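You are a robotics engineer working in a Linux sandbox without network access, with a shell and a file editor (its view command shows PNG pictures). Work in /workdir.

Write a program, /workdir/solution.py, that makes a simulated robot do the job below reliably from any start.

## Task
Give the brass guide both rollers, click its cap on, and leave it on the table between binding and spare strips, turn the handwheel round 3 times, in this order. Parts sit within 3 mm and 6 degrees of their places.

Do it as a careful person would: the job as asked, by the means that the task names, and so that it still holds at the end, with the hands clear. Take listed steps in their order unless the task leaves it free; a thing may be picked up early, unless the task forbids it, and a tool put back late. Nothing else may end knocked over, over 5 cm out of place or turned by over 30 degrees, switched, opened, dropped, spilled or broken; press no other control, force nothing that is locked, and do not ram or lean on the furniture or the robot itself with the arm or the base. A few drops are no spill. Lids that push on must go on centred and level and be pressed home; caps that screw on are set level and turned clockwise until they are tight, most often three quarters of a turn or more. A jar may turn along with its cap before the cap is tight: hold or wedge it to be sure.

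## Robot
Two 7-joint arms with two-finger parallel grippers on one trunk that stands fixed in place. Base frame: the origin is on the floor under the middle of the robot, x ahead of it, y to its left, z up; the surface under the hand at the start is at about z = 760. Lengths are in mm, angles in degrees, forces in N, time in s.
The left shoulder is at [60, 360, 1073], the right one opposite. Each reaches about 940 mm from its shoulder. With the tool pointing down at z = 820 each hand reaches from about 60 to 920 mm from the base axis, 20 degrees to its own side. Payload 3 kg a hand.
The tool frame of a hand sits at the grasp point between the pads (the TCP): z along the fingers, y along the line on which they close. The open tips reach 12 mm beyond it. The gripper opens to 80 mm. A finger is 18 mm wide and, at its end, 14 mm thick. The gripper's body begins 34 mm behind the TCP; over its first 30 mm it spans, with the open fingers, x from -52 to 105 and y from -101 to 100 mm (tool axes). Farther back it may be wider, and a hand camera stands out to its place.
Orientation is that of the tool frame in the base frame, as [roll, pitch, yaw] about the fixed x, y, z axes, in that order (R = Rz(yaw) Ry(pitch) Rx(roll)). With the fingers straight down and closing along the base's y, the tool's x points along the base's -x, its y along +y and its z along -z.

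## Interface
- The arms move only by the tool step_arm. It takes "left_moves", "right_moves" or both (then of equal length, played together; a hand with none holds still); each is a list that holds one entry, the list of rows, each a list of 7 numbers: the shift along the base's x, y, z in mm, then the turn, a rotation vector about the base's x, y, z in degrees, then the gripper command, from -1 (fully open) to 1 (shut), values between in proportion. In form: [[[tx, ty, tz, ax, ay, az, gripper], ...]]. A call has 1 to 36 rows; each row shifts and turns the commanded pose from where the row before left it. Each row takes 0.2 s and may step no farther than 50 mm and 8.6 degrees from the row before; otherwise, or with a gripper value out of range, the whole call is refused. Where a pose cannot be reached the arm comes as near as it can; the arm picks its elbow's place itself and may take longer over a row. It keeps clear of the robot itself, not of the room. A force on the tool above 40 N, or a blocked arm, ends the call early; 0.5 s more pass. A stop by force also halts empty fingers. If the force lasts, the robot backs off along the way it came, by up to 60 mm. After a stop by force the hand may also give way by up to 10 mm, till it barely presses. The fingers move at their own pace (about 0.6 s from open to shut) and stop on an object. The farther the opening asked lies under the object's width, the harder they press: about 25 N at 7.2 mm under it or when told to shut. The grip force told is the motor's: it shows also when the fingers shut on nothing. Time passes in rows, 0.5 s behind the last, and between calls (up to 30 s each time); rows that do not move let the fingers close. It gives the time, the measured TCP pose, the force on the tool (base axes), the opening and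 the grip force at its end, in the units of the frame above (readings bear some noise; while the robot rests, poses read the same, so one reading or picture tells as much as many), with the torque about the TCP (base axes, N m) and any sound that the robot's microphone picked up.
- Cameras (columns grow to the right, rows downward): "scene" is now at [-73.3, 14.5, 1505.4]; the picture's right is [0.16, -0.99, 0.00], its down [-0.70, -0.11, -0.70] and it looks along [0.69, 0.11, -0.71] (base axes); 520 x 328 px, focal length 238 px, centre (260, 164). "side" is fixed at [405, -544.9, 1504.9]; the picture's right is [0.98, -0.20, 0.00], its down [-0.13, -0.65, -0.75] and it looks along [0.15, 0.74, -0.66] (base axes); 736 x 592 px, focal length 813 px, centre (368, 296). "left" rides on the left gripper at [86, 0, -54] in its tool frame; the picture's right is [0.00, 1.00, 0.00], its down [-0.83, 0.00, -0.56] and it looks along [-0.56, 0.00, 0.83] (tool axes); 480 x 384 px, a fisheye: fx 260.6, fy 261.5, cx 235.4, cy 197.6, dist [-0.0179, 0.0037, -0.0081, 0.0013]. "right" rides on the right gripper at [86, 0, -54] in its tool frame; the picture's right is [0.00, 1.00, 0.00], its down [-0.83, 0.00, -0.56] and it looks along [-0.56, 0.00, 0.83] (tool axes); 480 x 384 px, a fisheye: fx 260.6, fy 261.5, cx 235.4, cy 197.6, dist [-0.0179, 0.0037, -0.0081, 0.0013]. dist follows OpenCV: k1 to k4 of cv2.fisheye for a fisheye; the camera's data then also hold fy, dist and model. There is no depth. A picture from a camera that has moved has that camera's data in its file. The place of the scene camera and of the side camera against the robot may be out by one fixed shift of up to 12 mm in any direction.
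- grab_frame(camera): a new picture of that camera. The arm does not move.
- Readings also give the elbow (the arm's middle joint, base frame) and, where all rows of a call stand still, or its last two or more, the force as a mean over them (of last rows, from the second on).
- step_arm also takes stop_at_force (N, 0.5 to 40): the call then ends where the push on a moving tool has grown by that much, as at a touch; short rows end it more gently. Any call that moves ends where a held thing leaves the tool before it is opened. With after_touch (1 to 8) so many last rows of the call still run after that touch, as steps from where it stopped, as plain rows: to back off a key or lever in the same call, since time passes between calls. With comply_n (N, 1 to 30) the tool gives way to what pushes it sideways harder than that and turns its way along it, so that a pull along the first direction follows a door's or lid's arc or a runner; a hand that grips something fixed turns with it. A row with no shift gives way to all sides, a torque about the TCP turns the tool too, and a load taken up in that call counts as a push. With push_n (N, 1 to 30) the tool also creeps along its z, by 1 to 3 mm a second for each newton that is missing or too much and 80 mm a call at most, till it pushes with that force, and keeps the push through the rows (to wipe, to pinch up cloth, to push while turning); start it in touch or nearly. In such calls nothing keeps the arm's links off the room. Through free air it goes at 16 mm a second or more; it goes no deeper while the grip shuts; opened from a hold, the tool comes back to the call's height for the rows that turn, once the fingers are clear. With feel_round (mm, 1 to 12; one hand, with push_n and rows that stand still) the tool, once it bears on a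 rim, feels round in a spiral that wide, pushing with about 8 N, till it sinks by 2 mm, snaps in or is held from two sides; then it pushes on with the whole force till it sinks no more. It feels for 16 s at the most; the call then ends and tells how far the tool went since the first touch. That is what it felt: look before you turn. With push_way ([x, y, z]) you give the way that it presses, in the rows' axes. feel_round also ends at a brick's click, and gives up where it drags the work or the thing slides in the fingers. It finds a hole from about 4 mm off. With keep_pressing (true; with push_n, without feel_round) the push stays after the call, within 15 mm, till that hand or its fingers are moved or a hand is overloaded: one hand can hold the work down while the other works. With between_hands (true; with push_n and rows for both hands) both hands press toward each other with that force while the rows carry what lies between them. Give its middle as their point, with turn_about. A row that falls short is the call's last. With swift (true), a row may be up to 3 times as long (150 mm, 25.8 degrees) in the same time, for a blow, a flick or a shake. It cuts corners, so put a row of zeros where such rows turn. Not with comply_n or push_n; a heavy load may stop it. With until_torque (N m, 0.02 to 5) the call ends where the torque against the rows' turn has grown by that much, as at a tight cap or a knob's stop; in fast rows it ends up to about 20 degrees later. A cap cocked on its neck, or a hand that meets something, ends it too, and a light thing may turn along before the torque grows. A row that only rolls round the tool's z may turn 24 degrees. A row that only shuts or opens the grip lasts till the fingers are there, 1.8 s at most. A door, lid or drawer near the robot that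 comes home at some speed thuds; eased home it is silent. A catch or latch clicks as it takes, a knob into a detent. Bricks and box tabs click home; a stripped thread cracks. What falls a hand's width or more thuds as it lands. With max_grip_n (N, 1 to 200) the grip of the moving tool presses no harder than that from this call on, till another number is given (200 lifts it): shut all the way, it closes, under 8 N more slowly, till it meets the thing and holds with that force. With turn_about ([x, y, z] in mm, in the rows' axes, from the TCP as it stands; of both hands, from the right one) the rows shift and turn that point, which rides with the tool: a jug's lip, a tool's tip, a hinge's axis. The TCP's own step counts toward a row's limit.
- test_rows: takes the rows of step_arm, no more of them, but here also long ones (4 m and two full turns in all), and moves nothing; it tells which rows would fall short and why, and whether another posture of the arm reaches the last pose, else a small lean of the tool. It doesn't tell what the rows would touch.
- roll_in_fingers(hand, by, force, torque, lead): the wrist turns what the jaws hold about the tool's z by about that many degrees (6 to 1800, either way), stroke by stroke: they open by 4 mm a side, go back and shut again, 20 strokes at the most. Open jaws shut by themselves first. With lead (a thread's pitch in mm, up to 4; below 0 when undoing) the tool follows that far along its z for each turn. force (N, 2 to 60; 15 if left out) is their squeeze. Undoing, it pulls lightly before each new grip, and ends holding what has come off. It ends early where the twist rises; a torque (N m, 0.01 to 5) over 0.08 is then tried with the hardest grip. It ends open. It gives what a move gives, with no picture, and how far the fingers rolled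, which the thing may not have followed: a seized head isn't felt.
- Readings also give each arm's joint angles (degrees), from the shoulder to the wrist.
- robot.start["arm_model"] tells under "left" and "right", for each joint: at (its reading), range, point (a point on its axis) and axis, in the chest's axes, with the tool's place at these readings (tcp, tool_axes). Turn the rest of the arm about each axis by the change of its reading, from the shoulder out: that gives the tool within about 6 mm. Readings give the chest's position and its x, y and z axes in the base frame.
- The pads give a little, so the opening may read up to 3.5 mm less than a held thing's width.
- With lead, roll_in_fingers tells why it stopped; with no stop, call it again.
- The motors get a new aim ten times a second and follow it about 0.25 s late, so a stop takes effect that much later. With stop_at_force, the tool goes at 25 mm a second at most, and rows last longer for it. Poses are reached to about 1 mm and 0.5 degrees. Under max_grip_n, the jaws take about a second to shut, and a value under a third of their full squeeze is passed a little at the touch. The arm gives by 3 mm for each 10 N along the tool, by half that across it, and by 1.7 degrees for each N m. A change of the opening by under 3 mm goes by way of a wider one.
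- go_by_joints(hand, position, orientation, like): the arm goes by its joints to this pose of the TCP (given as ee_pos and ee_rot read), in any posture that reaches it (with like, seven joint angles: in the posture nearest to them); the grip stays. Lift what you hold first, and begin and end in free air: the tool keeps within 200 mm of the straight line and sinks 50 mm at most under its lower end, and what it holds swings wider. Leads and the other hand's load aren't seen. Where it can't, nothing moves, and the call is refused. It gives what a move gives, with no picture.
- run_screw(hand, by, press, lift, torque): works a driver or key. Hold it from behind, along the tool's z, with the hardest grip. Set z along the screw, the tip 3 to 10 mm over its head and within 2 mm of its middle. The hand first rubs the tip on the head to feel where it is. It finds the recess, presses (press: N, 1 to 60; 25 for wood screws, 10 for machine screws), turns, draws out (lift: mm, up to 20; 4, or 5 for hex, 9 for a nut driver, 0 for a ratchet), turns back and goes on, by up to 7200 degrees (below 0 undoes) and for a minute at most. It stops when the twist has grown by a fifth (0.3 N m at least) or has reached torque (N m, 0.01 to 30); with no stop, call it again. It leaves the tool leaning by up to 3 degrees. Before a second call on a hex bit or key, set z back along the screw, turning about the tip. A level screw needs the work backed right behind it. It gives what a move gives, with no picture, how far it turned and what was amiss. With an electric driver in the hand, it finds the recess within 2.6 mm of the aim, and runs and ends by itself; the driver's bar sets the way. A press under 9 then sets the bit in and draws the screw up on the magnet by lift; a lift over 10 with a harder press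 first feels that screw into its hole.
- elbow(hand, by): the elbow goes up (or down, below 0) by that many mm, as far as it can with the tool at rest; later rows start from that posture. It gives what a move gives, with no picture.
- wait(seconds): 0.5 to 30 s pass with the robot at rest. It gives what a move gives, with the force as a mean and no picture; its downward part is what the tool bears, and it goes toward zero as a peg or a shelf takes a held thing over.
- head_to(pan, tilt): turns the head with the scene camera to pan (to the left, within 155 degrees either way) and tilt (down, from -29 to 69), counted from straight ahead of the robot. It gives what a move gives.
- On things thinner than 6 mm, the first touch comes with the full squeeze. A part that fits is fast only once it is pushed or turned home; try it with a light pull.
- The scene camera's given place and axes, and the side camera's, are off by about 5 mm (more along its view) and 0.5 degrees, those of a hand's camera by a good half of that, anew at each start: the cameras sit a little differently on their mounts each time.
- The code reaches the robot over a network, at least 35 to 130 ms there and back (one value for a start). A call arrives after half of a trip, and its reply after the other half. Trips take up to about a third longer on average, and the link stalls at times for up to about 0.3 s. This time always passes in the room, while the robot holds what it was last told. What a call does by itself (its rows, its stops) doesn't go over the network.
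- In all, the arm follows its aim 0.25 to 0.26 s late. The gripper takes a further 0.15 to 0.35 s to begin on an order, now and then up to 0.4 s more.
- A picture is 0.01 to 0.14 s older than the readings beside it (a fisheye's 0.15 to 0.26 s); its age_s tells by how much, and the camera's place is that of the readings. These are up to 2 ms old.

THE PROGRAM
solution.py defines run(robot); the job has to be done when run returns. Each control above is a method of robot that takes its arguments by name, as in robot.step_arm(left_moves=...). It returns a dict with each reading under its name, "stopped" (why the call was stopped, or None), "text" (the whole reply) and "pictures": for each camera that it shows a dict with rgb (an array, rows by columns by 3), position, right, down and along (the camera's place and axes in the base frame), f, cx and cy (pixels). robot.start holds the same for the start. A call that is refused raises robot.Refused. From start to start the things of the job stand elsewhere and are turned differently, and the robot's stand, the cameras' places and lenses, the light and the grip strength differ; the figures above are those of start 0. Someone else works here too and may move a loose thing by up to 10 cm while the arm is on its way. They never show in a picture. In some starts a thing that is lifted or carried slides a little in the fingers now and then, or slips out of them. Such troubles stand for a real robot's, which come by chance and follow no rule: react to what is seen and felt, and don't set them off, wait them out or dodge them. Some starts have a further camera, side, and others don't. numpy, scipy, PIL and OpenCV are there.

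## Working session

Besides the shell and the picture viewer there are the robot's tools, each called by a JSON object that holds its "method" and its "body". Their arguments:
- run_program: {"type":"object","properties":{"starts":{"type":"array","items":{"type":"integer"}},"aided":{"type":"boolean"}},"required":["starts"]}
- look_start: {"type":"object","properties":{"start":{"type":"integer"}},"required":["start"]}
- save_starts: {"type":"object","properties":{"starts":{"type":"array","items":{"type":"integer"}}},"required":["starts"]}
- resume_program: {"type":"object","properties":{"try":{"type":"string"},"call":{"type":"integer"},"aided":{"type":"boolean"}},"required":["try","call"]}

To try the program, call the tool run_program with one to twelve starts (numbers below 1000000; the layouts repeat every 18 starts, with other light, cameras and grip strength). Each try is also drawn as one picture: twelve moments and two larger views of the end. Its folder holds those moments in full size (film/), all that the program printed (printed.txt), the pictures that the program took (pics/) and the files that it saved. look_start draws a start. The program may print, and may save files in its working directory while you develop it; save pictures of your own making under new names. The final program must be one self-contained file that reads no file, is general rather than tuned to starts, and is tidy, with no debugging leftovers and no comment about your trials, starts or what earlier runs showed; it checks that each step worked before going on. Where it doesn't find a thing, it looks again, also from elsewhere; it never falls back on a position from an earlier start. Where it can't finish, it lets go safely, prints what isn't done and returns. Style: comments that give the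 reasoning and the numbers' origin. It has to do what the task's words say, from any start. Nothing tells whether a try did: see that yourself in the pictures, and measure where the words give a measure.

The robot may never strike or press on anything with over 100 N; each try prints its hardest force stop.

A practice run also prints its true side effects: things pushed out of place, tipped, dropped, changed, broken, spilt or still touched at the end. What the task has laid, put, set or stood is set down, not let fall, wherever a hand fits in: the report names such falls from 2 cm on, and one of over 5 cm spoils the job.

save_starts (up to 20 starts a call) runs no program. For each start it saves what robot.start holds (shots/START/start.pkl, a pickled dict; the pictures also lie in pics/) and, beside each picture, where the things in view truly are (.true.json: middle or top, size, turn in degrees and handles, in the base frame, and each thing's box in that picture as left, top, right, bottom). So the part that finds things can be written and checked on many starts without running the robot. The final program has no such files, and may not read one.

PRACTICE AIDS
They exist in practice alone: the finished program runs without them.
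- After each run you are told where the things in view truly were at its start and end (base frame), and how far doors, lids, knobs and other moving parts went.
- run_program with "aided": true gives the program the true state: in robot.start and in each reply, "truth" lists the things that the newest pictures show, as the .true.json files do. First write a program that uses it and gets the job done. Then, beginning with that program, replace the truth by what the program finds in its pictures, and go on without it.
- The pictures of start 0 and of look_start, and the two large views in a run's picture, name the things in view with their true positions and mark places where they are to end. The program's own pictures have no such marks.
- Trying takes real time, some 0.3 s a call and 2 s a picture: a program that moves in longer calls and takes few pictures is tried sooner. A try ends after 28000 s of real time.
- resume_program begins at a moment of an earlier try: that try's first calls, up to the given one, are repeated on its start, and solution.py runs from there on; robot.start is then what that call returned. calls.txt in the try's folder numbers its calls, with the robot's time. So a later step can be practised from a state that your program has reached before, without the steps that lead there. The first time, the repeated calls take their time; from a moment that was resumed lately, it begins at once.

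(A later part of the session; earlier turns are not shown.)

```bash
cd /workdir && cat src/*.py > solution.py && mkdir -p old/src_v7 && cp src/*.py old/src_v7/ && awk 'length>110{print FILENAME": "FNR}' solution.py; python - <<'EOF'
import ast,re,collections
s=open('/workdir/solution.py').read(); t=ast.parse(s)
names=set()
for n in ast.walk(t):
    if isinstance(n,(ast.FunctionDef,ast.ClassDef)): names.add(n.name)
    if isinstance(n,ast.Name) and isinstance(n.ctx,ast.Store): names.add(n.id)
    if isinstance(n,ast.Attribute) and isinstance(n.ctx,ast.Store): names.add(n.attr)
    if isinstance(n,ast.alias): names.add(n.asname or n.name)
for n in sorted(names):
    if len(re.findall(r'\b'+n+r'\b',s))<2: print('once:',n)
print(len(s.splitlines()), [w for w in ('open(','pickle','truth','start0','trial') if w in s])
EOF
```

```text
1493 []
```

{"method": "run_program", "body": {"starts": [138,139,140,141,142,143]}}

```text
start 138: the program ran to its end; ended at 487 s after 280 calls; force stops 0; side effects: none; picture: runs/027_start138/film.png
truly, at the start (base frame, mm): table between binding and spare strips top [820.0, 297.0, 760.0], turned -135.0 degrees; brass guide middle [617.0, 122.0, 777.0], turned -120.0 degrees; guide roller middle [484.0, 5.0, 765.0], turned -131.0 degrees; guide roller middle [447.0, -71.0, 765.0], turned -146.0 degrees; guide cap middle [553.0, -92.0, 768.0], turned -139.0 degrees; handwheel middle [663.0, -51.0, 962.0], turned to 0.0 degrees (shut 0.0, open 360.0); stitch button middle [723.0, 58.0, 1025.0], slid to -0.0 (shut 0.0, open 3.0); counter reset button middle [704.0, 40.0, 1025.0], slid to -0.0 (shut 0.0, open 3.0); needle lamp switch middle [800.0, 94.0, 1015.0], turned to -40.0 degrees (shut -40.0,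 open 40.0); speed dial middle [674.0, 17.0, 1037.0], turned to 0.0 degrees (shut -90.0, open 90.0); upper tension knob middle [881.0, 250.0, 1010.0], turned to 0.0 degrees (shut -150.0, open 150.0); stitch length dial middle [678.0, 51.0, 928.0], turned to -15.0 degrees (shut -105.0, open 105.0); bobbin winder spindle middle [736.0, -8.0, 1014.0], turned to 0.0 degrees (shut 0.0, open 360.0); thread take-up lever middle [916.0, 260.0, 1001.0], turned to 0.0 degrees (shut -2.0, open 66.0); red thread cone middle [725.0, -322.0, 890.0], turned -135.0 degrees; bobbin winder latch middle [717.0, -34.0, 1020.0], turned to -35.0 degrees (shut -35.0, open 10.0)
truly, at the end (base frame, mm): table between binding and spare strips top [820.0, 297.0, 760.0], turned -135.0 degrees; brass guide middle [819.0, 299.0, 777.0], turned -123.0 degrees; guide roller middle [818.0, 299.0, 769.0], turned -134.0 degrees; guide roller middle [818.0, 300.0, 780.0], turned -150.0 degrees; guide cap middle [819.0, 299.0, 795.0], turned 173.0 degrees; handwheel middle [663.0, -51.0, 962.0], turned to 1091.1 degrees (shut 0.0, open 360.0); speed dial middle [674.0, 17.0, 1037.0], turned to 0.0 degrees (shut -90.0, open 90.0); stitch length dial middle [678.0, 51.0, 928.0], turned to -15.0 degrees (shut -105.0, open 105.0); stitch button middle [723.0, 58.0, 1025.0], slid to -0.0 (shut 0.0, open 3.0); bobbin winder latch middle [717.0, -34.0, 1020.0], turned to -35.0 degrees (shut -35.0, open 10.0); bobbin winder spindle middle [736.0, -8.0, 1014.0], turned to 0.0 degrees (shut 0.0, open 360.0); reverse lever middle [673.0, 52.0, 868.0], turned to -0.0 degrees (shut 0.0, open 25.0); white tailor's chalk middle [565.0, -24.0, 763.0], turned -115.0 degrees; marker pen middle [395.0, -157.0, 769.0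], turned 169.0 degrees; white bobbin middle [649.0, -126.0, 768.0], turned -135.0 degrees; empty bobbin middle [624.0, -157.0, 768.0], turned -135.0 degrees
truly, parts that move: handwheel turns from 0 (shut) to 360 (open) degrees: 0 at the start, 0 to 1091.1 on the way, 1091.1 at the end; stitch button slides from 0 (shut) to 3 (open) mm: -0 at the start, -0 to -0 on the way, -0 at the end; counter reset button slides from 0 (shut) to 3 (open) mm: -0 at the start, -0 to -0 on the way, -0 at the end; needle lamp switch turns from -40 (shut) to 40 (open) degrees: -40 at the start, -40 to -40 on the way, -40 at the end; speed dial turns from -90 (shut) to 90 (open) degrees: 0 at the start, 0 to 0 on the way, 0 at the end; upper tension knob turns from -150 (shut) to 150 (open) degrees: 0 at the start, 0 to 0 on the way, 0 at the end; stitch length dial turns from -105 (shut) to 105 (open) degrees: -15 at the start, -15 to -15 on the way, -15 at the end; bobbin winder spindle turns from 0 (shut) to 360 (open) degrees: 0 at the start, 0 to 0 on the way, 0 at the end
Setback: stopped in row 9 (left hand): the held thing left the tool; the commanded pose is now the measured one.
Done.

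start 139: the program ran to its end; ended at 476 s after 265 calls; force stops 0; side effects: none; picture: runs/027_start139/film.png
truly, at the start (base frame, mm): table between binding and spare strips top [820.0, 368.0, 760.0], turned -135.0 degrees; brass guide middle [638.0, 184.0, 777.0], turned -122.0 degrees; guide roller middle [513.0, 95.0, 765.0], turned -129.0 degrees; guide roller middle [469.0, 42.0, 765.0], turned -143.0 degrees; guide cap middle [516.0, -14.0, 768.0], turned -39.0 degrees; handwheel middle [663.0, 19.0, 962.0], turned to 0.0 degrees (shut 0.0, open 360.0); speed dial middle [674.0, 88.0, 1037.0], turned to 0.0 degrees (shut -90.0, open 90.0); counter reset button middle [704.0, 110.0, 1025.0], slid to -0.0 (shut 0.0, open 3.0); stitch button middle [723.0, 129.0, 1025.0], slid to -0.0 (shut 0.0, open 3.0); stitch length dial middle [678.0, 121.0, 928.0], turned to -15.0 degrees (shut -105.0, open 105.0); bobbin winder latch middle [717.0, 36.0, 1020.0], turned to -35.0 degrees (shut -35.0, open 10.0); bobbin winder spindle middle [736.0, 63.0, 1014.0], turned to 0.0 degrees (shut 0.0, open 360.0); needle lamp switch middle [800.0, 165.0, 1015.0], turned to -40.0 degrees (shut -40.0, open 40.0); reverse lever middle [673.0, 122.0, 868.0], turned to -0.0 degrees (shut 0.0, open 25.0); oil can middle [516.0, -219.0, 853.0], turned -35.0 degrees; red thread cone middle [725.0, -251.0, 890.0], turned -135.0 degrees
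truly, at the end (base frame, mm): table between binding and spare strips top [820.0, 368.0, 760.0], turned -135.0 degrees; brass guide middle [820.0, 370.0, 777.0], turned -107.0 degrees; guide roller middle [821.0, 370.0, 769.0], turned -84.0 degrees; guide roller middle [821.0, 370.0, 780.0], turned -97.0 degrees; guide cap middle [820.0, 370.0, 795.0], turned -83.0 degrees; handwheel middle [663.0, 19.0, 962.0], turned to 1089.2 degrees (shut 0.0, open 360.0); speed dial middle [674.0, 88.0, 1037.0], turned to 0.0 degrees (shut -90.0, open 90.0); stitch length dial middle [678.0, 121.0, 928.0], turned to -15.0 degrees (shut -105.0, open 105.0); bobbin winder latch middle [717.0, 36.0, 1020.0], turned to -35.0 degrees (shut -35.0, open 10.0); bobbin winder spindle middle [736.0, 63.0, 1014.0], turned to 0.0 degrees (shut 0.0, open 360.0); reverse lever middle [673.0, 122.0, 868.0], turned to -0.0 degrees (shut 0.0, open 25.0); white tailor's chalk middle [565.0, 47.0, 763.0], turned -115.0 degrees; needle lamp switch middle [800.0, 165.0, 1015.0], turned to -40.0 degrees (shut -40.0, open 40.0); marker pen middle [395.0, -86.0, 769.0], turned 169.0 degrees; power switch middle [451.0, 94.0, 682.0], turned to 40.0 degrees (shut -40.0, open 40.0); white bobbin middle [649.0, -55.0, 768.0], turned -135.0 degrees
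truly, parts that move: handwheel turns from 0 (shut) to 360 (open) degrees: 0 at the start, 0 to 1089.2 on the way, 1089.2 at the end; speed dial turns from -90 (shut) to 90 (open) degrees: 0 at the start, 0 to 0 on the way, 0 at the end; counter reset button slides from 0 (shut) to 3 (open) mm: -0 at the start, -0 to -0 on the way, -0 at the end; stitch button slides from 0 (shut) to 3 (open) mm: -0 at the start, -0 to -0 on the way, -0 at the end; stitch length dial turns from -105 (shut) to 105 (open) degrees: -15 at the start, -15 to -15 on the way, -15 at the end; bobbin winder latch turns from -35 (shut) to 10 (open) degrees: -35 at the start, -35 to -35 on the way, -35 at the end; bobbin winder spindle turns from 0 (shut) to 360 (open) degrees: 0 at the start, 0 to 0 on the way, 0 at the end; needle lamp switch turns from -40 (shut) to 40 (open) degrees: -40 at the start, -40 to -40 on the way, -40 at the end
Done.

start 140: the program ran to its end; ended at 468 s after 259 calls; force stops 0; side effects: none; picture: runs/027_start140/film.png
truly, at the start (base frame, mm): table between binding and spare strips top [820.0, 368.0, 760.0], turned -135.0 degrees; brass guide middle [576.0, 143.0, 777.0], turned -160.0 degrees; guide roller middle [502.0, 93.0, 765.0], turned -136.0 degrees; guide roller middle [443.0, 9.0, 765.0], turned -108.0 degrees; guide cap middle [610.0, 2.0, 768.0], turned -156.0 degrees; handwheel middle [663.0, 20.0, 962.0], turned to 0.0 degrees (shut 0.0, open 360.0); speed dial middle [674.0, 88.0, 1037.0], turned to 0.0 degrees (shut -90.0, open 90.0); bobbin winder latch middle [717.0, 37.0, 1020.0], turned to -35.0 degrees (shut -35.0, open 10.0); stitch button middle [723.0, 129.0, 1025.0], slid to -0.0 (shut 0.0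, open 3.0); stitch length dial middle [678.0, 121.0, 928.0], turned to -15.0 degrees (shut -105.0, open 105.0); bobbin winder spindle middle [736.0, 63.0, 1014.0], turned to 0.0 degrees (shut 0.0, open 360.0); reverse lever middle [673.0, 122.0, 868.0], turned to -0.0 degrees (shut 0.0, open 25.0); needle lamp switch middle [800.0, 165.0, 1015.0], turned to -40.0 degrees (shut -40.0, open 40.0); red thread cone middle [725.0, -251.0, 890.0], turned -135.0 degrees; oil can middle [516.0, -219.0, 853.0], turned -35.0 degrees; upper tension knob middle [881.0, 320.0, 1010.0], turned to 0.0 degrees (shut -150.0, open 150.0)
truly, at the end (base frame, mm): table between binding and spare strips top [820.0, 368.0, 760.0], turned -135.0 degrees; brass guide middle [822.0, 368.0, 777.0], turned -146.0 degrees; guide roller middle [822.0, 368.0, 769.0], turned -136.0 degrees; guide roller middle [822.0, 368.0, 780.0], turned -94.0 degrees; guide cap middle [822.0, 368.0, 795.0], turned -174.0 degrees; handwheel middle [663.0, 20.0, 962.0], turned to 1090.2 degrees (shut 0.0, open 360.0); speed dial middle [674.0, 88.0, 1037.0], turned to 0.0 degrees (shut -90.0, open 90.0); stitch length dial middle [678.0, 121.0, 928.0], turned to -15.0 degrees (shut -105.0, open 105.0); stitch button middle [723.0, 129.0, 1025.0], slid to -0.0 (shut 0.0, open 3.0); bobbin winder latch middle [717.0, 37.0, 1020.0], turned to -35.0 degrees (shut -35.0, open 10.0); bobbin winder spindle middle [736.0, 63.0, 1014.0], turned to 0.0 degrees (shut 0.0, open 360.0); reverse lever middle [673.0, 122.0, 868.0], turned to -0.0 degrees (shut 0.0, open 25.0); white tailor's chalk middle [564.0, 47.0, 763.0], turned -115.0 degrees; marker pen middle [395.0, -86.0, 769.0], turned 169.0 degrees; power switch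 middle [451.0, 94.0, 682.0], turned to 40.0 degrees (shut -40.0, open 40.0); white bobbin middle [649.0, -55.0, 768.0], turned -135.0 degrees
truly, parts that move: handwheel turns from 0 (shut) to 360 (open) degrees: 0 at the start, 0 to 1090.2 on the way, 1090.2 at the end; speed dial turns from -90 (shut) to 90 (open) degrees: 0 at the start, 0 to 0 on the way, 0 at the end; bobbin winder latch turns from -35 (shut) to 10 (open) degrees: -35 at the start, -35 to -35 on the way, -35 at the end; stitch button slides from 0 (shut) to 3 (open) mm: -0 at the start, -0 to -0 on the way, -0 at the end; stitch length dial turns from -105 (shut) to 105 (open) degrees: -15 at the start, -15 to -15 on the way, -15 at the end; bobbin winder spindle turns from 0 (shut) to 360 (open) degrees: 0 at the start, 0 to 0 on the way, 0 at the end; reverse lever turns from 0 (shut) to 25 (open) degrees: -0 at the start, -0 to -0 on the way, -0 at the end; needle lamp switch turns from -40 (shut) to 40 (open) degrees: -40 at the start, -40 to -40 on the way, -40 at the end
Done.

start 141: the program ran to its end; ended at 468 s after 261 calls; force stops 0; side effects: none; picture: runs/027_start141/film.png
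truly, at the start (base frame, mm): table between binding and spare strips top [856.0, 403.0, 760.0], turned -135.0 degrees; brass guide middle [649.0, 216.0, 777.0], turned -150.0 degrees; guide roller middle [559.0, 140.0, 765.0], turned -141.0 degrees; guide roller middle [489.0, 57.0, 765.0], turned -120.0 degrees; guide cap middle [585.0, -27.0, 768.0], turned -151.0 degrees; handwheel middle [698.0, 55.0, 962.0], turned to 0.0 degrees (shut 0.0, open 360.0); red thread cone middle [760.0, -216.0, 890.0], turned -135.0 degrees; oil can middle [551.0, -184.0, 853.0], turned -35.0 degrees; stitch button middle [758.0, 164.0, 1025.0], slid to -0.0 (shut 0.0, open 3.0); counter reset button middle [740.0, 146.0, 1025.0], slid to -0.0 (shut 0.0, open 3.0); speed dial middle [710.0, 124.0, 1037.0], turned to 0.0 degrees (shut -90.0, open 90.0); bobbin winder latch middle [752.0, 72.0, 1020.0], turned to -35.0 degrees (shut -35.0, open 10.0); stitch length dial middle [713.0, 157.0, 928.0], turned to -15.0 degrees (shut -105.0, open 105.0); needle lamp switch middle [836.0, 200.0, 1015.0], turned to -40.0 degrees (shut -40.0, open 40.0); bobbin winder spindle middle [771.0, 98.0, 1014.0], turned to 0.0 degrees (shut 0.0, open 360.0); reverse lever middle [708.0, 158.0, 868.0], turned to -0.0 degrees (shut 0.0, open 25.0)
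truly, at the end (base frame, mm): table between binding and spare strips top [856.0, 403.0, 760.0], turned -135.0 degrees; brass guide middle [857.0, 405.0, 777.0], turned -149.0 degrees; guide roller middle [857.0, 405.0, 769.0], turned 177.0 degrees; guide roller middle [857.0, 405.0, 780.0], turned -75.0 degrees; guide cap middle [857.0, 405.0, 795.0], turned -161.0 degrees; handwheel middle [698.0, 55.0, 962.0], turned to 1090.2 degrees (shut 0.0, open 360.0); speed dial middle [710.0, 124.0, 1037.0], turned to 0.0 degrees (shut -90.0, open 90.0); counter reset button middle [740.0, 146.0, 1025.0], slid to -0.0 (shut 0.0, open 3.0); stitch length dial middle [713.0, 157.0, 928.0], turned to -15.0 degrees (shut -105.0, open 105.0); bobbin winder latch middle [752.0, 72.0, 1020.0], turned to -35.0 degrees (shut -35.0, open 10.0); bobbin winder spindle middle [771.0, 98.0, 1014.0], turned to 0.0 degrees (shut 0.0, open 360.0); reverse lever middle [708.0, 158.0, 868.0], turned to -0.0 degrees (shut 0.0, open 25.0); white tailor's chalk middle [600.0, 82.0, 763.0], turned -115.0 degrees; marker pen middle [430.0, -51.0, 769.0], turned 169.0 degrees; white bobbin middle [684.0, -20.0, 768.0], turned -135.0 degrees; power switch middle [486.0, 129.0, 682.0], turned to 40.0 degrees (shut -40.0, open 40.0)
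truly, parts that move: handwheel turns from 0 (shut) to 360 (open) degrees: 0 at the start, 0 to 1090.2 on the way, 1090.2 at the end; stitch button slides from 0 (shut) to 3 (open) mm: -0 at the start, -0 to -0 on the way, -0 at the end; counter reset button slides from 0 (shut) to 3 (open) mm: -0 at the start, -0 to -0 on the way, -0 at the end; speed dial turns from -90 (shut) to 90 (open) degrees: 0 at the start, 0 to 0 on the way, 0 at the end; bobbin winder latch turns from -35 (shut) to 10 (open) degrees: -35 at the start, -35 to -35 on the way, -35 at the end; stitch length dial turns from -105 (shut) to 105 (open) degrees: -15 at the start, -15 to -15 on the way, -15 at the end; needle lamp switch turns from -40 (shut) to 40 (open) degrees: -40 at the start, -40 to -40 on the way, -40 at the end; bobbin winder spindle turns from 0 (shut) to 360 (open) degrees: 0 at the start, 0 to 0 on the way, 0 at the end
Done.

start 142: the program ran to its end; ended at 470 s after 257 calls; force stops 0; side effects: none; picture: runs/027_start142/film.png
truly, at the start (base frame, mm): table between binding and spare strips top [891.0, 368.0, 760.0], turned -135.0 degrees; brass guide middle [600.0, 115.0, 777.0], turned 110.0 degrees; guide roller middle [556.0, 64.0, 765.0], turned -122.0 degrees; guide roller middle [500.0, 15.0, 765.0], turned -140.0 degrees; guide cap middle [666.0, -18.0, 768.0], turned -141.0 degrees; handwheel middle [734.0, 19.0, 962.0], turned to 0.0 degrees (shut 0.0, open 360.0); speed dial middle [745.0, 88.0, 1037.0], turned to 0.0 degrees (shut -90.0, open 90.0); stitch length dial middle [748.0, 121.0, 928.0], turned to -15.0 degrees (shut -105.0, open 105.0); bobbin winder latch middle [788.0, 36.0, 1020.0], turned to -35.0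 degrees (shut -35.0, open 10.0); needle lamp switch middle [871.0, 165.0, 1015.0], turned to -40.0 degrees (shut -40.0, open 40.0); bobbin winder spindle middle [807.0, 63.0, 1014.0], turned to 0.0 degrees (shut 0.0, open 360.0); reverse lever middle [744.0, 122.0, 868.0], turned to -0.0 degrees (shut 0.0, open 25.0); oil can middle [587.0, -219.0, 853.0], turned -35.0 degrees; upper tension knob middle [952.0, 320.0, 1010.0], turned to 0.0 degrees (shut -150.0, open 150.0); marker pen middle [466.0, -86.0, 769.0], turned 169.0 degrees; marker cap middle [458.0, -136.0, 768.0], turned 169.0 degrees
truly, at the end (base frame, mm): table between binding and spare strips top [891.0, 368.0, 760.0], turned -135.0 degrees; brass guide middle [892.0, 369.0, 777.0], turned 126.0 degrees; guide roller middle [893.0, 369.0, 769.0], turned -76.0 degrees; guide roller middle [893.0, 369.0, 780.0], turned -125.0 degrees; guide cap middle [892.0, 369.0, 795.0], turned 171.0 degrees; handwheel middle [734.0, 19.0, 962.0], turned to 1089.6 degrees (shut 0.0, open 360.0); speed dial middle [745.0, 88.0, 1037.0], turned to 0.0 degrees (shut -90.0, open 90.0); stitch length dial middle [748.0, 121.0, 928.0], turned to -15.0 degrees (shut -105.0, open 105.0); stitch button middle [793.0, 129.0, 1025.0], slid to -0.0 (shut 0.0, open 3.0); bobbin winder latch middle [788.0, 36.0, 1020.0], turned to -35.0 degrees (shut -35.0, open 10.0); bobbin winder spindle middle [807.0, 63.0, 1014.0], turned to 0.0 degrees (shut 0.0, open 360.0); reverse lever middle [744.0, 122.0, 868.0], turned to -0.0 degrees (shut 0.0, open 25.0); white tailor's chalk middle [635.0, 47.0, 763.0], turned -115.0 degrees; needle lamp switch middle [871.0, 165.0, 1015.0], turned to -40.0 degrees (shut -40.0, open 40.0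); marker pen middle [466.0, -86.0, 769.0], turned 169.0 degrees; white bobbin middle [720.0, -55.0, 768.0], turned -135.0 degrees
truly, parts that move: handwheel turns from 0 (shut) to 360 (open) degrees: 0 at the start, 0 to 1089.6 on the way, 1089.6 at the end; speed dial turns from -90 (shut) to 90 (open) degrees: 0 at the start, 0 to 0 on the way, 0 at the end; stitch length dial turns from -105 (shut) to 105 (open) degrees: -15 at the start, -15 to -15 on the way, -15 at the end; bobbin winder latch turns from -35 (shut) to 10 (open) degrees: -35 at the start, -35 to -35 on the way, -35 at the end; needle lamp switch turns from -40 (shut) to 40 (open) degrees: -40 at the start, -40 to -40 on the way, -40 at the end; bobbin winder spindle turns from 0 (shut) to 360 (open) degrees: 0 at the start, 0 to 0 on the way, 0 at the end; reverse lever turns from 0 (shut) to 25 (open) degrees: -0 at the start, -0 to -0 on the way, -0 at the end; upper tension knob turns from -150 (shut) to 150 (open) degrees: 0 at the start, 0 to 0 on the way, 0 at the end
Done.

start 143: the program ran to its end; ended at 467 s after 261 calls; force stops 0; side effects: none; picture: runs/027_start143/film.png
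truly, at the start (base frame, mm): table between binding and spare strips top [820.0, 439.0, 760.0], turned -135.0 degrees; brass guide middle [607.0, 240.0, 777.0], turned -118.0 degrees; guide roller middle [526.0, 166.0, 765.0], turned -133.0 degrees; guide roller middle [454.0, 116.0, 765.0], turned -136.0 degrees; guide cap middle [488.0, 47.0, 768.0], turned -134.0 degrees; handwheel middle [663.0, 90.0, 962.0], turned to 0.0 degrees (shut 0.0, open 360.0); speed dial middle [674.0, 159.0, 1037.0], turned to 0.0 degrees (shut -90.0, open 90.0); stitch button middle [723.0, 200.0, 1025.0], slid to -0.0 (shut 0.0, open 3.0); bobbin winder latch middle [717.0, 107.0, 1020.0], turned to -35.0 degrees (shut -35.0, open 10.0); stitch length dial middle [678.0, 192.0, 928.0], turned to -15.0 degrees (shut -105.0, open 105.0); bobbin winder spindle middle [736.0, 134.0, 1014.0], turned to 0.0 degrees (shut 0.0, open 360.0); red thread cone middle [725.0, -180.0, 890.0], turned -135.0 degrees; oil can middle [516.0, -148.0, 853.0], turned -35.0 degrees; needle lamp switch middle [800.0, 236.0, 1015.0], turned to -40.0 degrees (shut -40.0, open 40.0); reverse lever middle [673.0, 193.0, 868.0], turned to -0.0 degrees (shut 0.0, open 25.0); empty bobbin middle [624.0, -15.0, 768.0], turned -135.0 degrees
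truly, at the end (base frame, mm): table between binding and spare strips top [820.0, 439.0, 760.0], turned -135.0 degrees; brass guide middle [822.0, 441.0, 777.0], turned -118.0 degrees; guide roller middle [823.0, 441.0, 769.0], turned -133.0 degrees; guide roller middle [823.0, 442.0, 780.0], turned -91.0 degrees; guide cap middle [822.0, 441.0, 795.0], turned -89.0 degrees; handwheel middle [663.0, 90.0, 962.0], turned to 1092.8 degrees (shut 0.0, open 360.0); speed dial middle [674.0, 159.0, 1037.0], turned to 0.0 degrees (shut -90.0, open 90.0); stitch length dial middle [678.0, 192.0, 928.0], turned to -15.0 degrees (shut -105.0, open 105.0); stitch button middle [723.0, 200.0, 1025.0], slid to -0.0 (shut 0.0, open 3.0); bobbin winder latch middle [717.0, 107.0, 1020.0], turned to -35.0 degrees (shut -35.0, open 10.0); bobbin winder spindle middle [736.0, 134.0, 1014.0], turned to 0.0 degrees (shut 0.0, open 360.0); reverse lever middle [673.0, 193.0, 868.0], turned to -0.0 degrees (shut 0.0, open 25.0); white tailor's chalk middle [564.0, 118.0, 763.0], turned -115.0 degrees; needle lamp switch middle [800.0, 236.0, 1015.0], turned to -40.0 degrees (shut -40.0, open 40.0); marker pen middle [395.0, -16.0, 769.0], turned 169.0 degrees; white bobbin middle [649.0, 16.0, 768.0], turned -135.0 degrees
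truly, parts that move: handwheel turns from 0 (shut) to 360 (open) degrees: 0 at the start, -0.1 to 1092.8 on the way, 1092.8 at the end; speed dial turns from -90 (shut) to 90 (open) degrees: 0 at the start, 0 to 0 on the way, 0 at the end; stitch button slides from 0 (shut) to 3 (open) mm: -0 at the start, -0 to -0 on the way, -0 at the end; bobbin winder latch turns from -35 (shut) to 10 (open) degrees: -35 at the start, -35 to -35 on the way, -35 at the end; stitch length dial turns from -105 (shut) to 105 (open) degrees: -15 at the start, -15 to -15 on the way, -15 at the end; bobbin winder spindle turns from 0 (shut) to 360 (open) degrees: 0 at the start, 0 to 0 on the way, 0 at the end; needle lamp switch turns from -40 (shut) to 40 (open) degrees: -40 at the start, -40 to -40 on the way, -40 at the end; reverse lever turns from 0 (shut) to 25 (open) degrees: -0 at the start, -0 to -0 on the way, -0 at the end
Done.
```

```bash
cd /workdir && cmp <(cat src/*.py) solution.py && echo "solution == src"; ls runs | tail -7; cat runs/027_start138/printed.txt; grep -n -i "left the tool\|thud" runs/027_start138/calls.txt | head; head -5 runs/027_start138/calls.txt; ls runs/027_start138/pics | head -60
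```

```text
solution == src
026_start137
027_start138
027_start139
027_start140
027_start141
027_start142
027_start143
Setback: stopped in row 9 (left hand): the held thing left the tool; the commanded pose is now the measured one.
Done.
1 2.2 s step_arm
2 4.9 s step_arm
3 5.0 s grab_frame
4 7.0 s step_arm
5 7.1 s grab_frame
000_left.json
000_left.png
000_right.json
000_right.png
000_scene.json
000_scene.png
000_side.json
000_side.png
003_left.json
003_left.png
006_left.json
006_left.png
009_left.json
009_left.png
013_left.json
013_left.png
017_left.json
017_left.png
021_left.json
021_left.png
024_left.json
024_left.png
030_left.json
030_left.png
033_left.json
033_left.png
037_left.json
037_left.png
043_left.json
043_left.png
045_left.json
045_left.png
054_left.json
054_left.png
058_left.json
058_left.png
060_left.json
060_left.png
067_left.json
067_left.png
075_left.json
075_left.png
077_left.json
077_left.png
086_left.json
086_left.png
091_left.json
091_left.png
093_left.json
093_left.png
100_left.json
100_left.png
107_left.json
107_left.png
109_left.json
109_left.png
118_left.json
118_left.png
124_left.json
124_left.png
```

View /workdir/runs/027_start138/film.png

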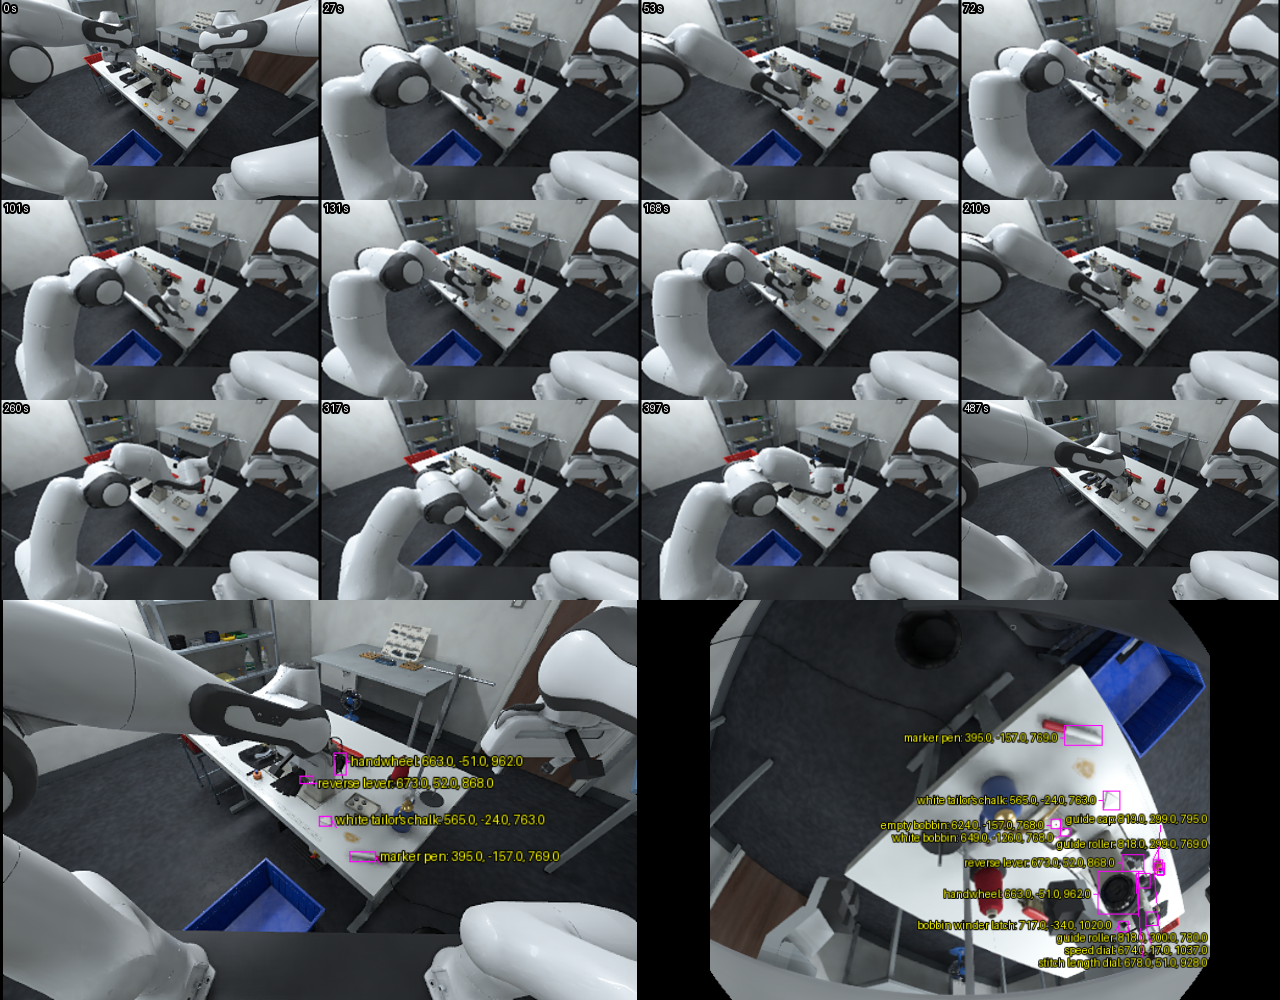

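```bash
cd /workdir && python - <<'EOF'
import glob,cv2,numpy as np
F=sorted(glob.glob('runs/027_start138/pics/*_left.png'))
print(len(F),[f[-12:-9] for f in F])
F=F[10:34]
ims=[]
for f in F:
    im=cv2.resize(cv2.imread(f),(320,256)); cv2.putText(im,f[-12:-9],(4,18),0,0.6,(0,255,255),2); ims.append(im)
while len(ims)%6: ims.append(0*ims[0])
cv2.imwrite('v/m138.png',np.vstack([np.hstack(ims[k:k+6]) for k in range(0,len(ims),6)]))
EOF
```

```text
47 ['000', '003', '006', '009', '013', '017', '021', '024', '030', '033', '037', '043', '045', '054', '058', '060', '067', '075', '077', '086', '091', '093', '100', '107', '109', '118', '124', '126', '135', '138', '144', '146', '154', '166', '172', '174', '182', '190', '196', '204', '208', '241', '245', '278', '281', '314', '317']
```

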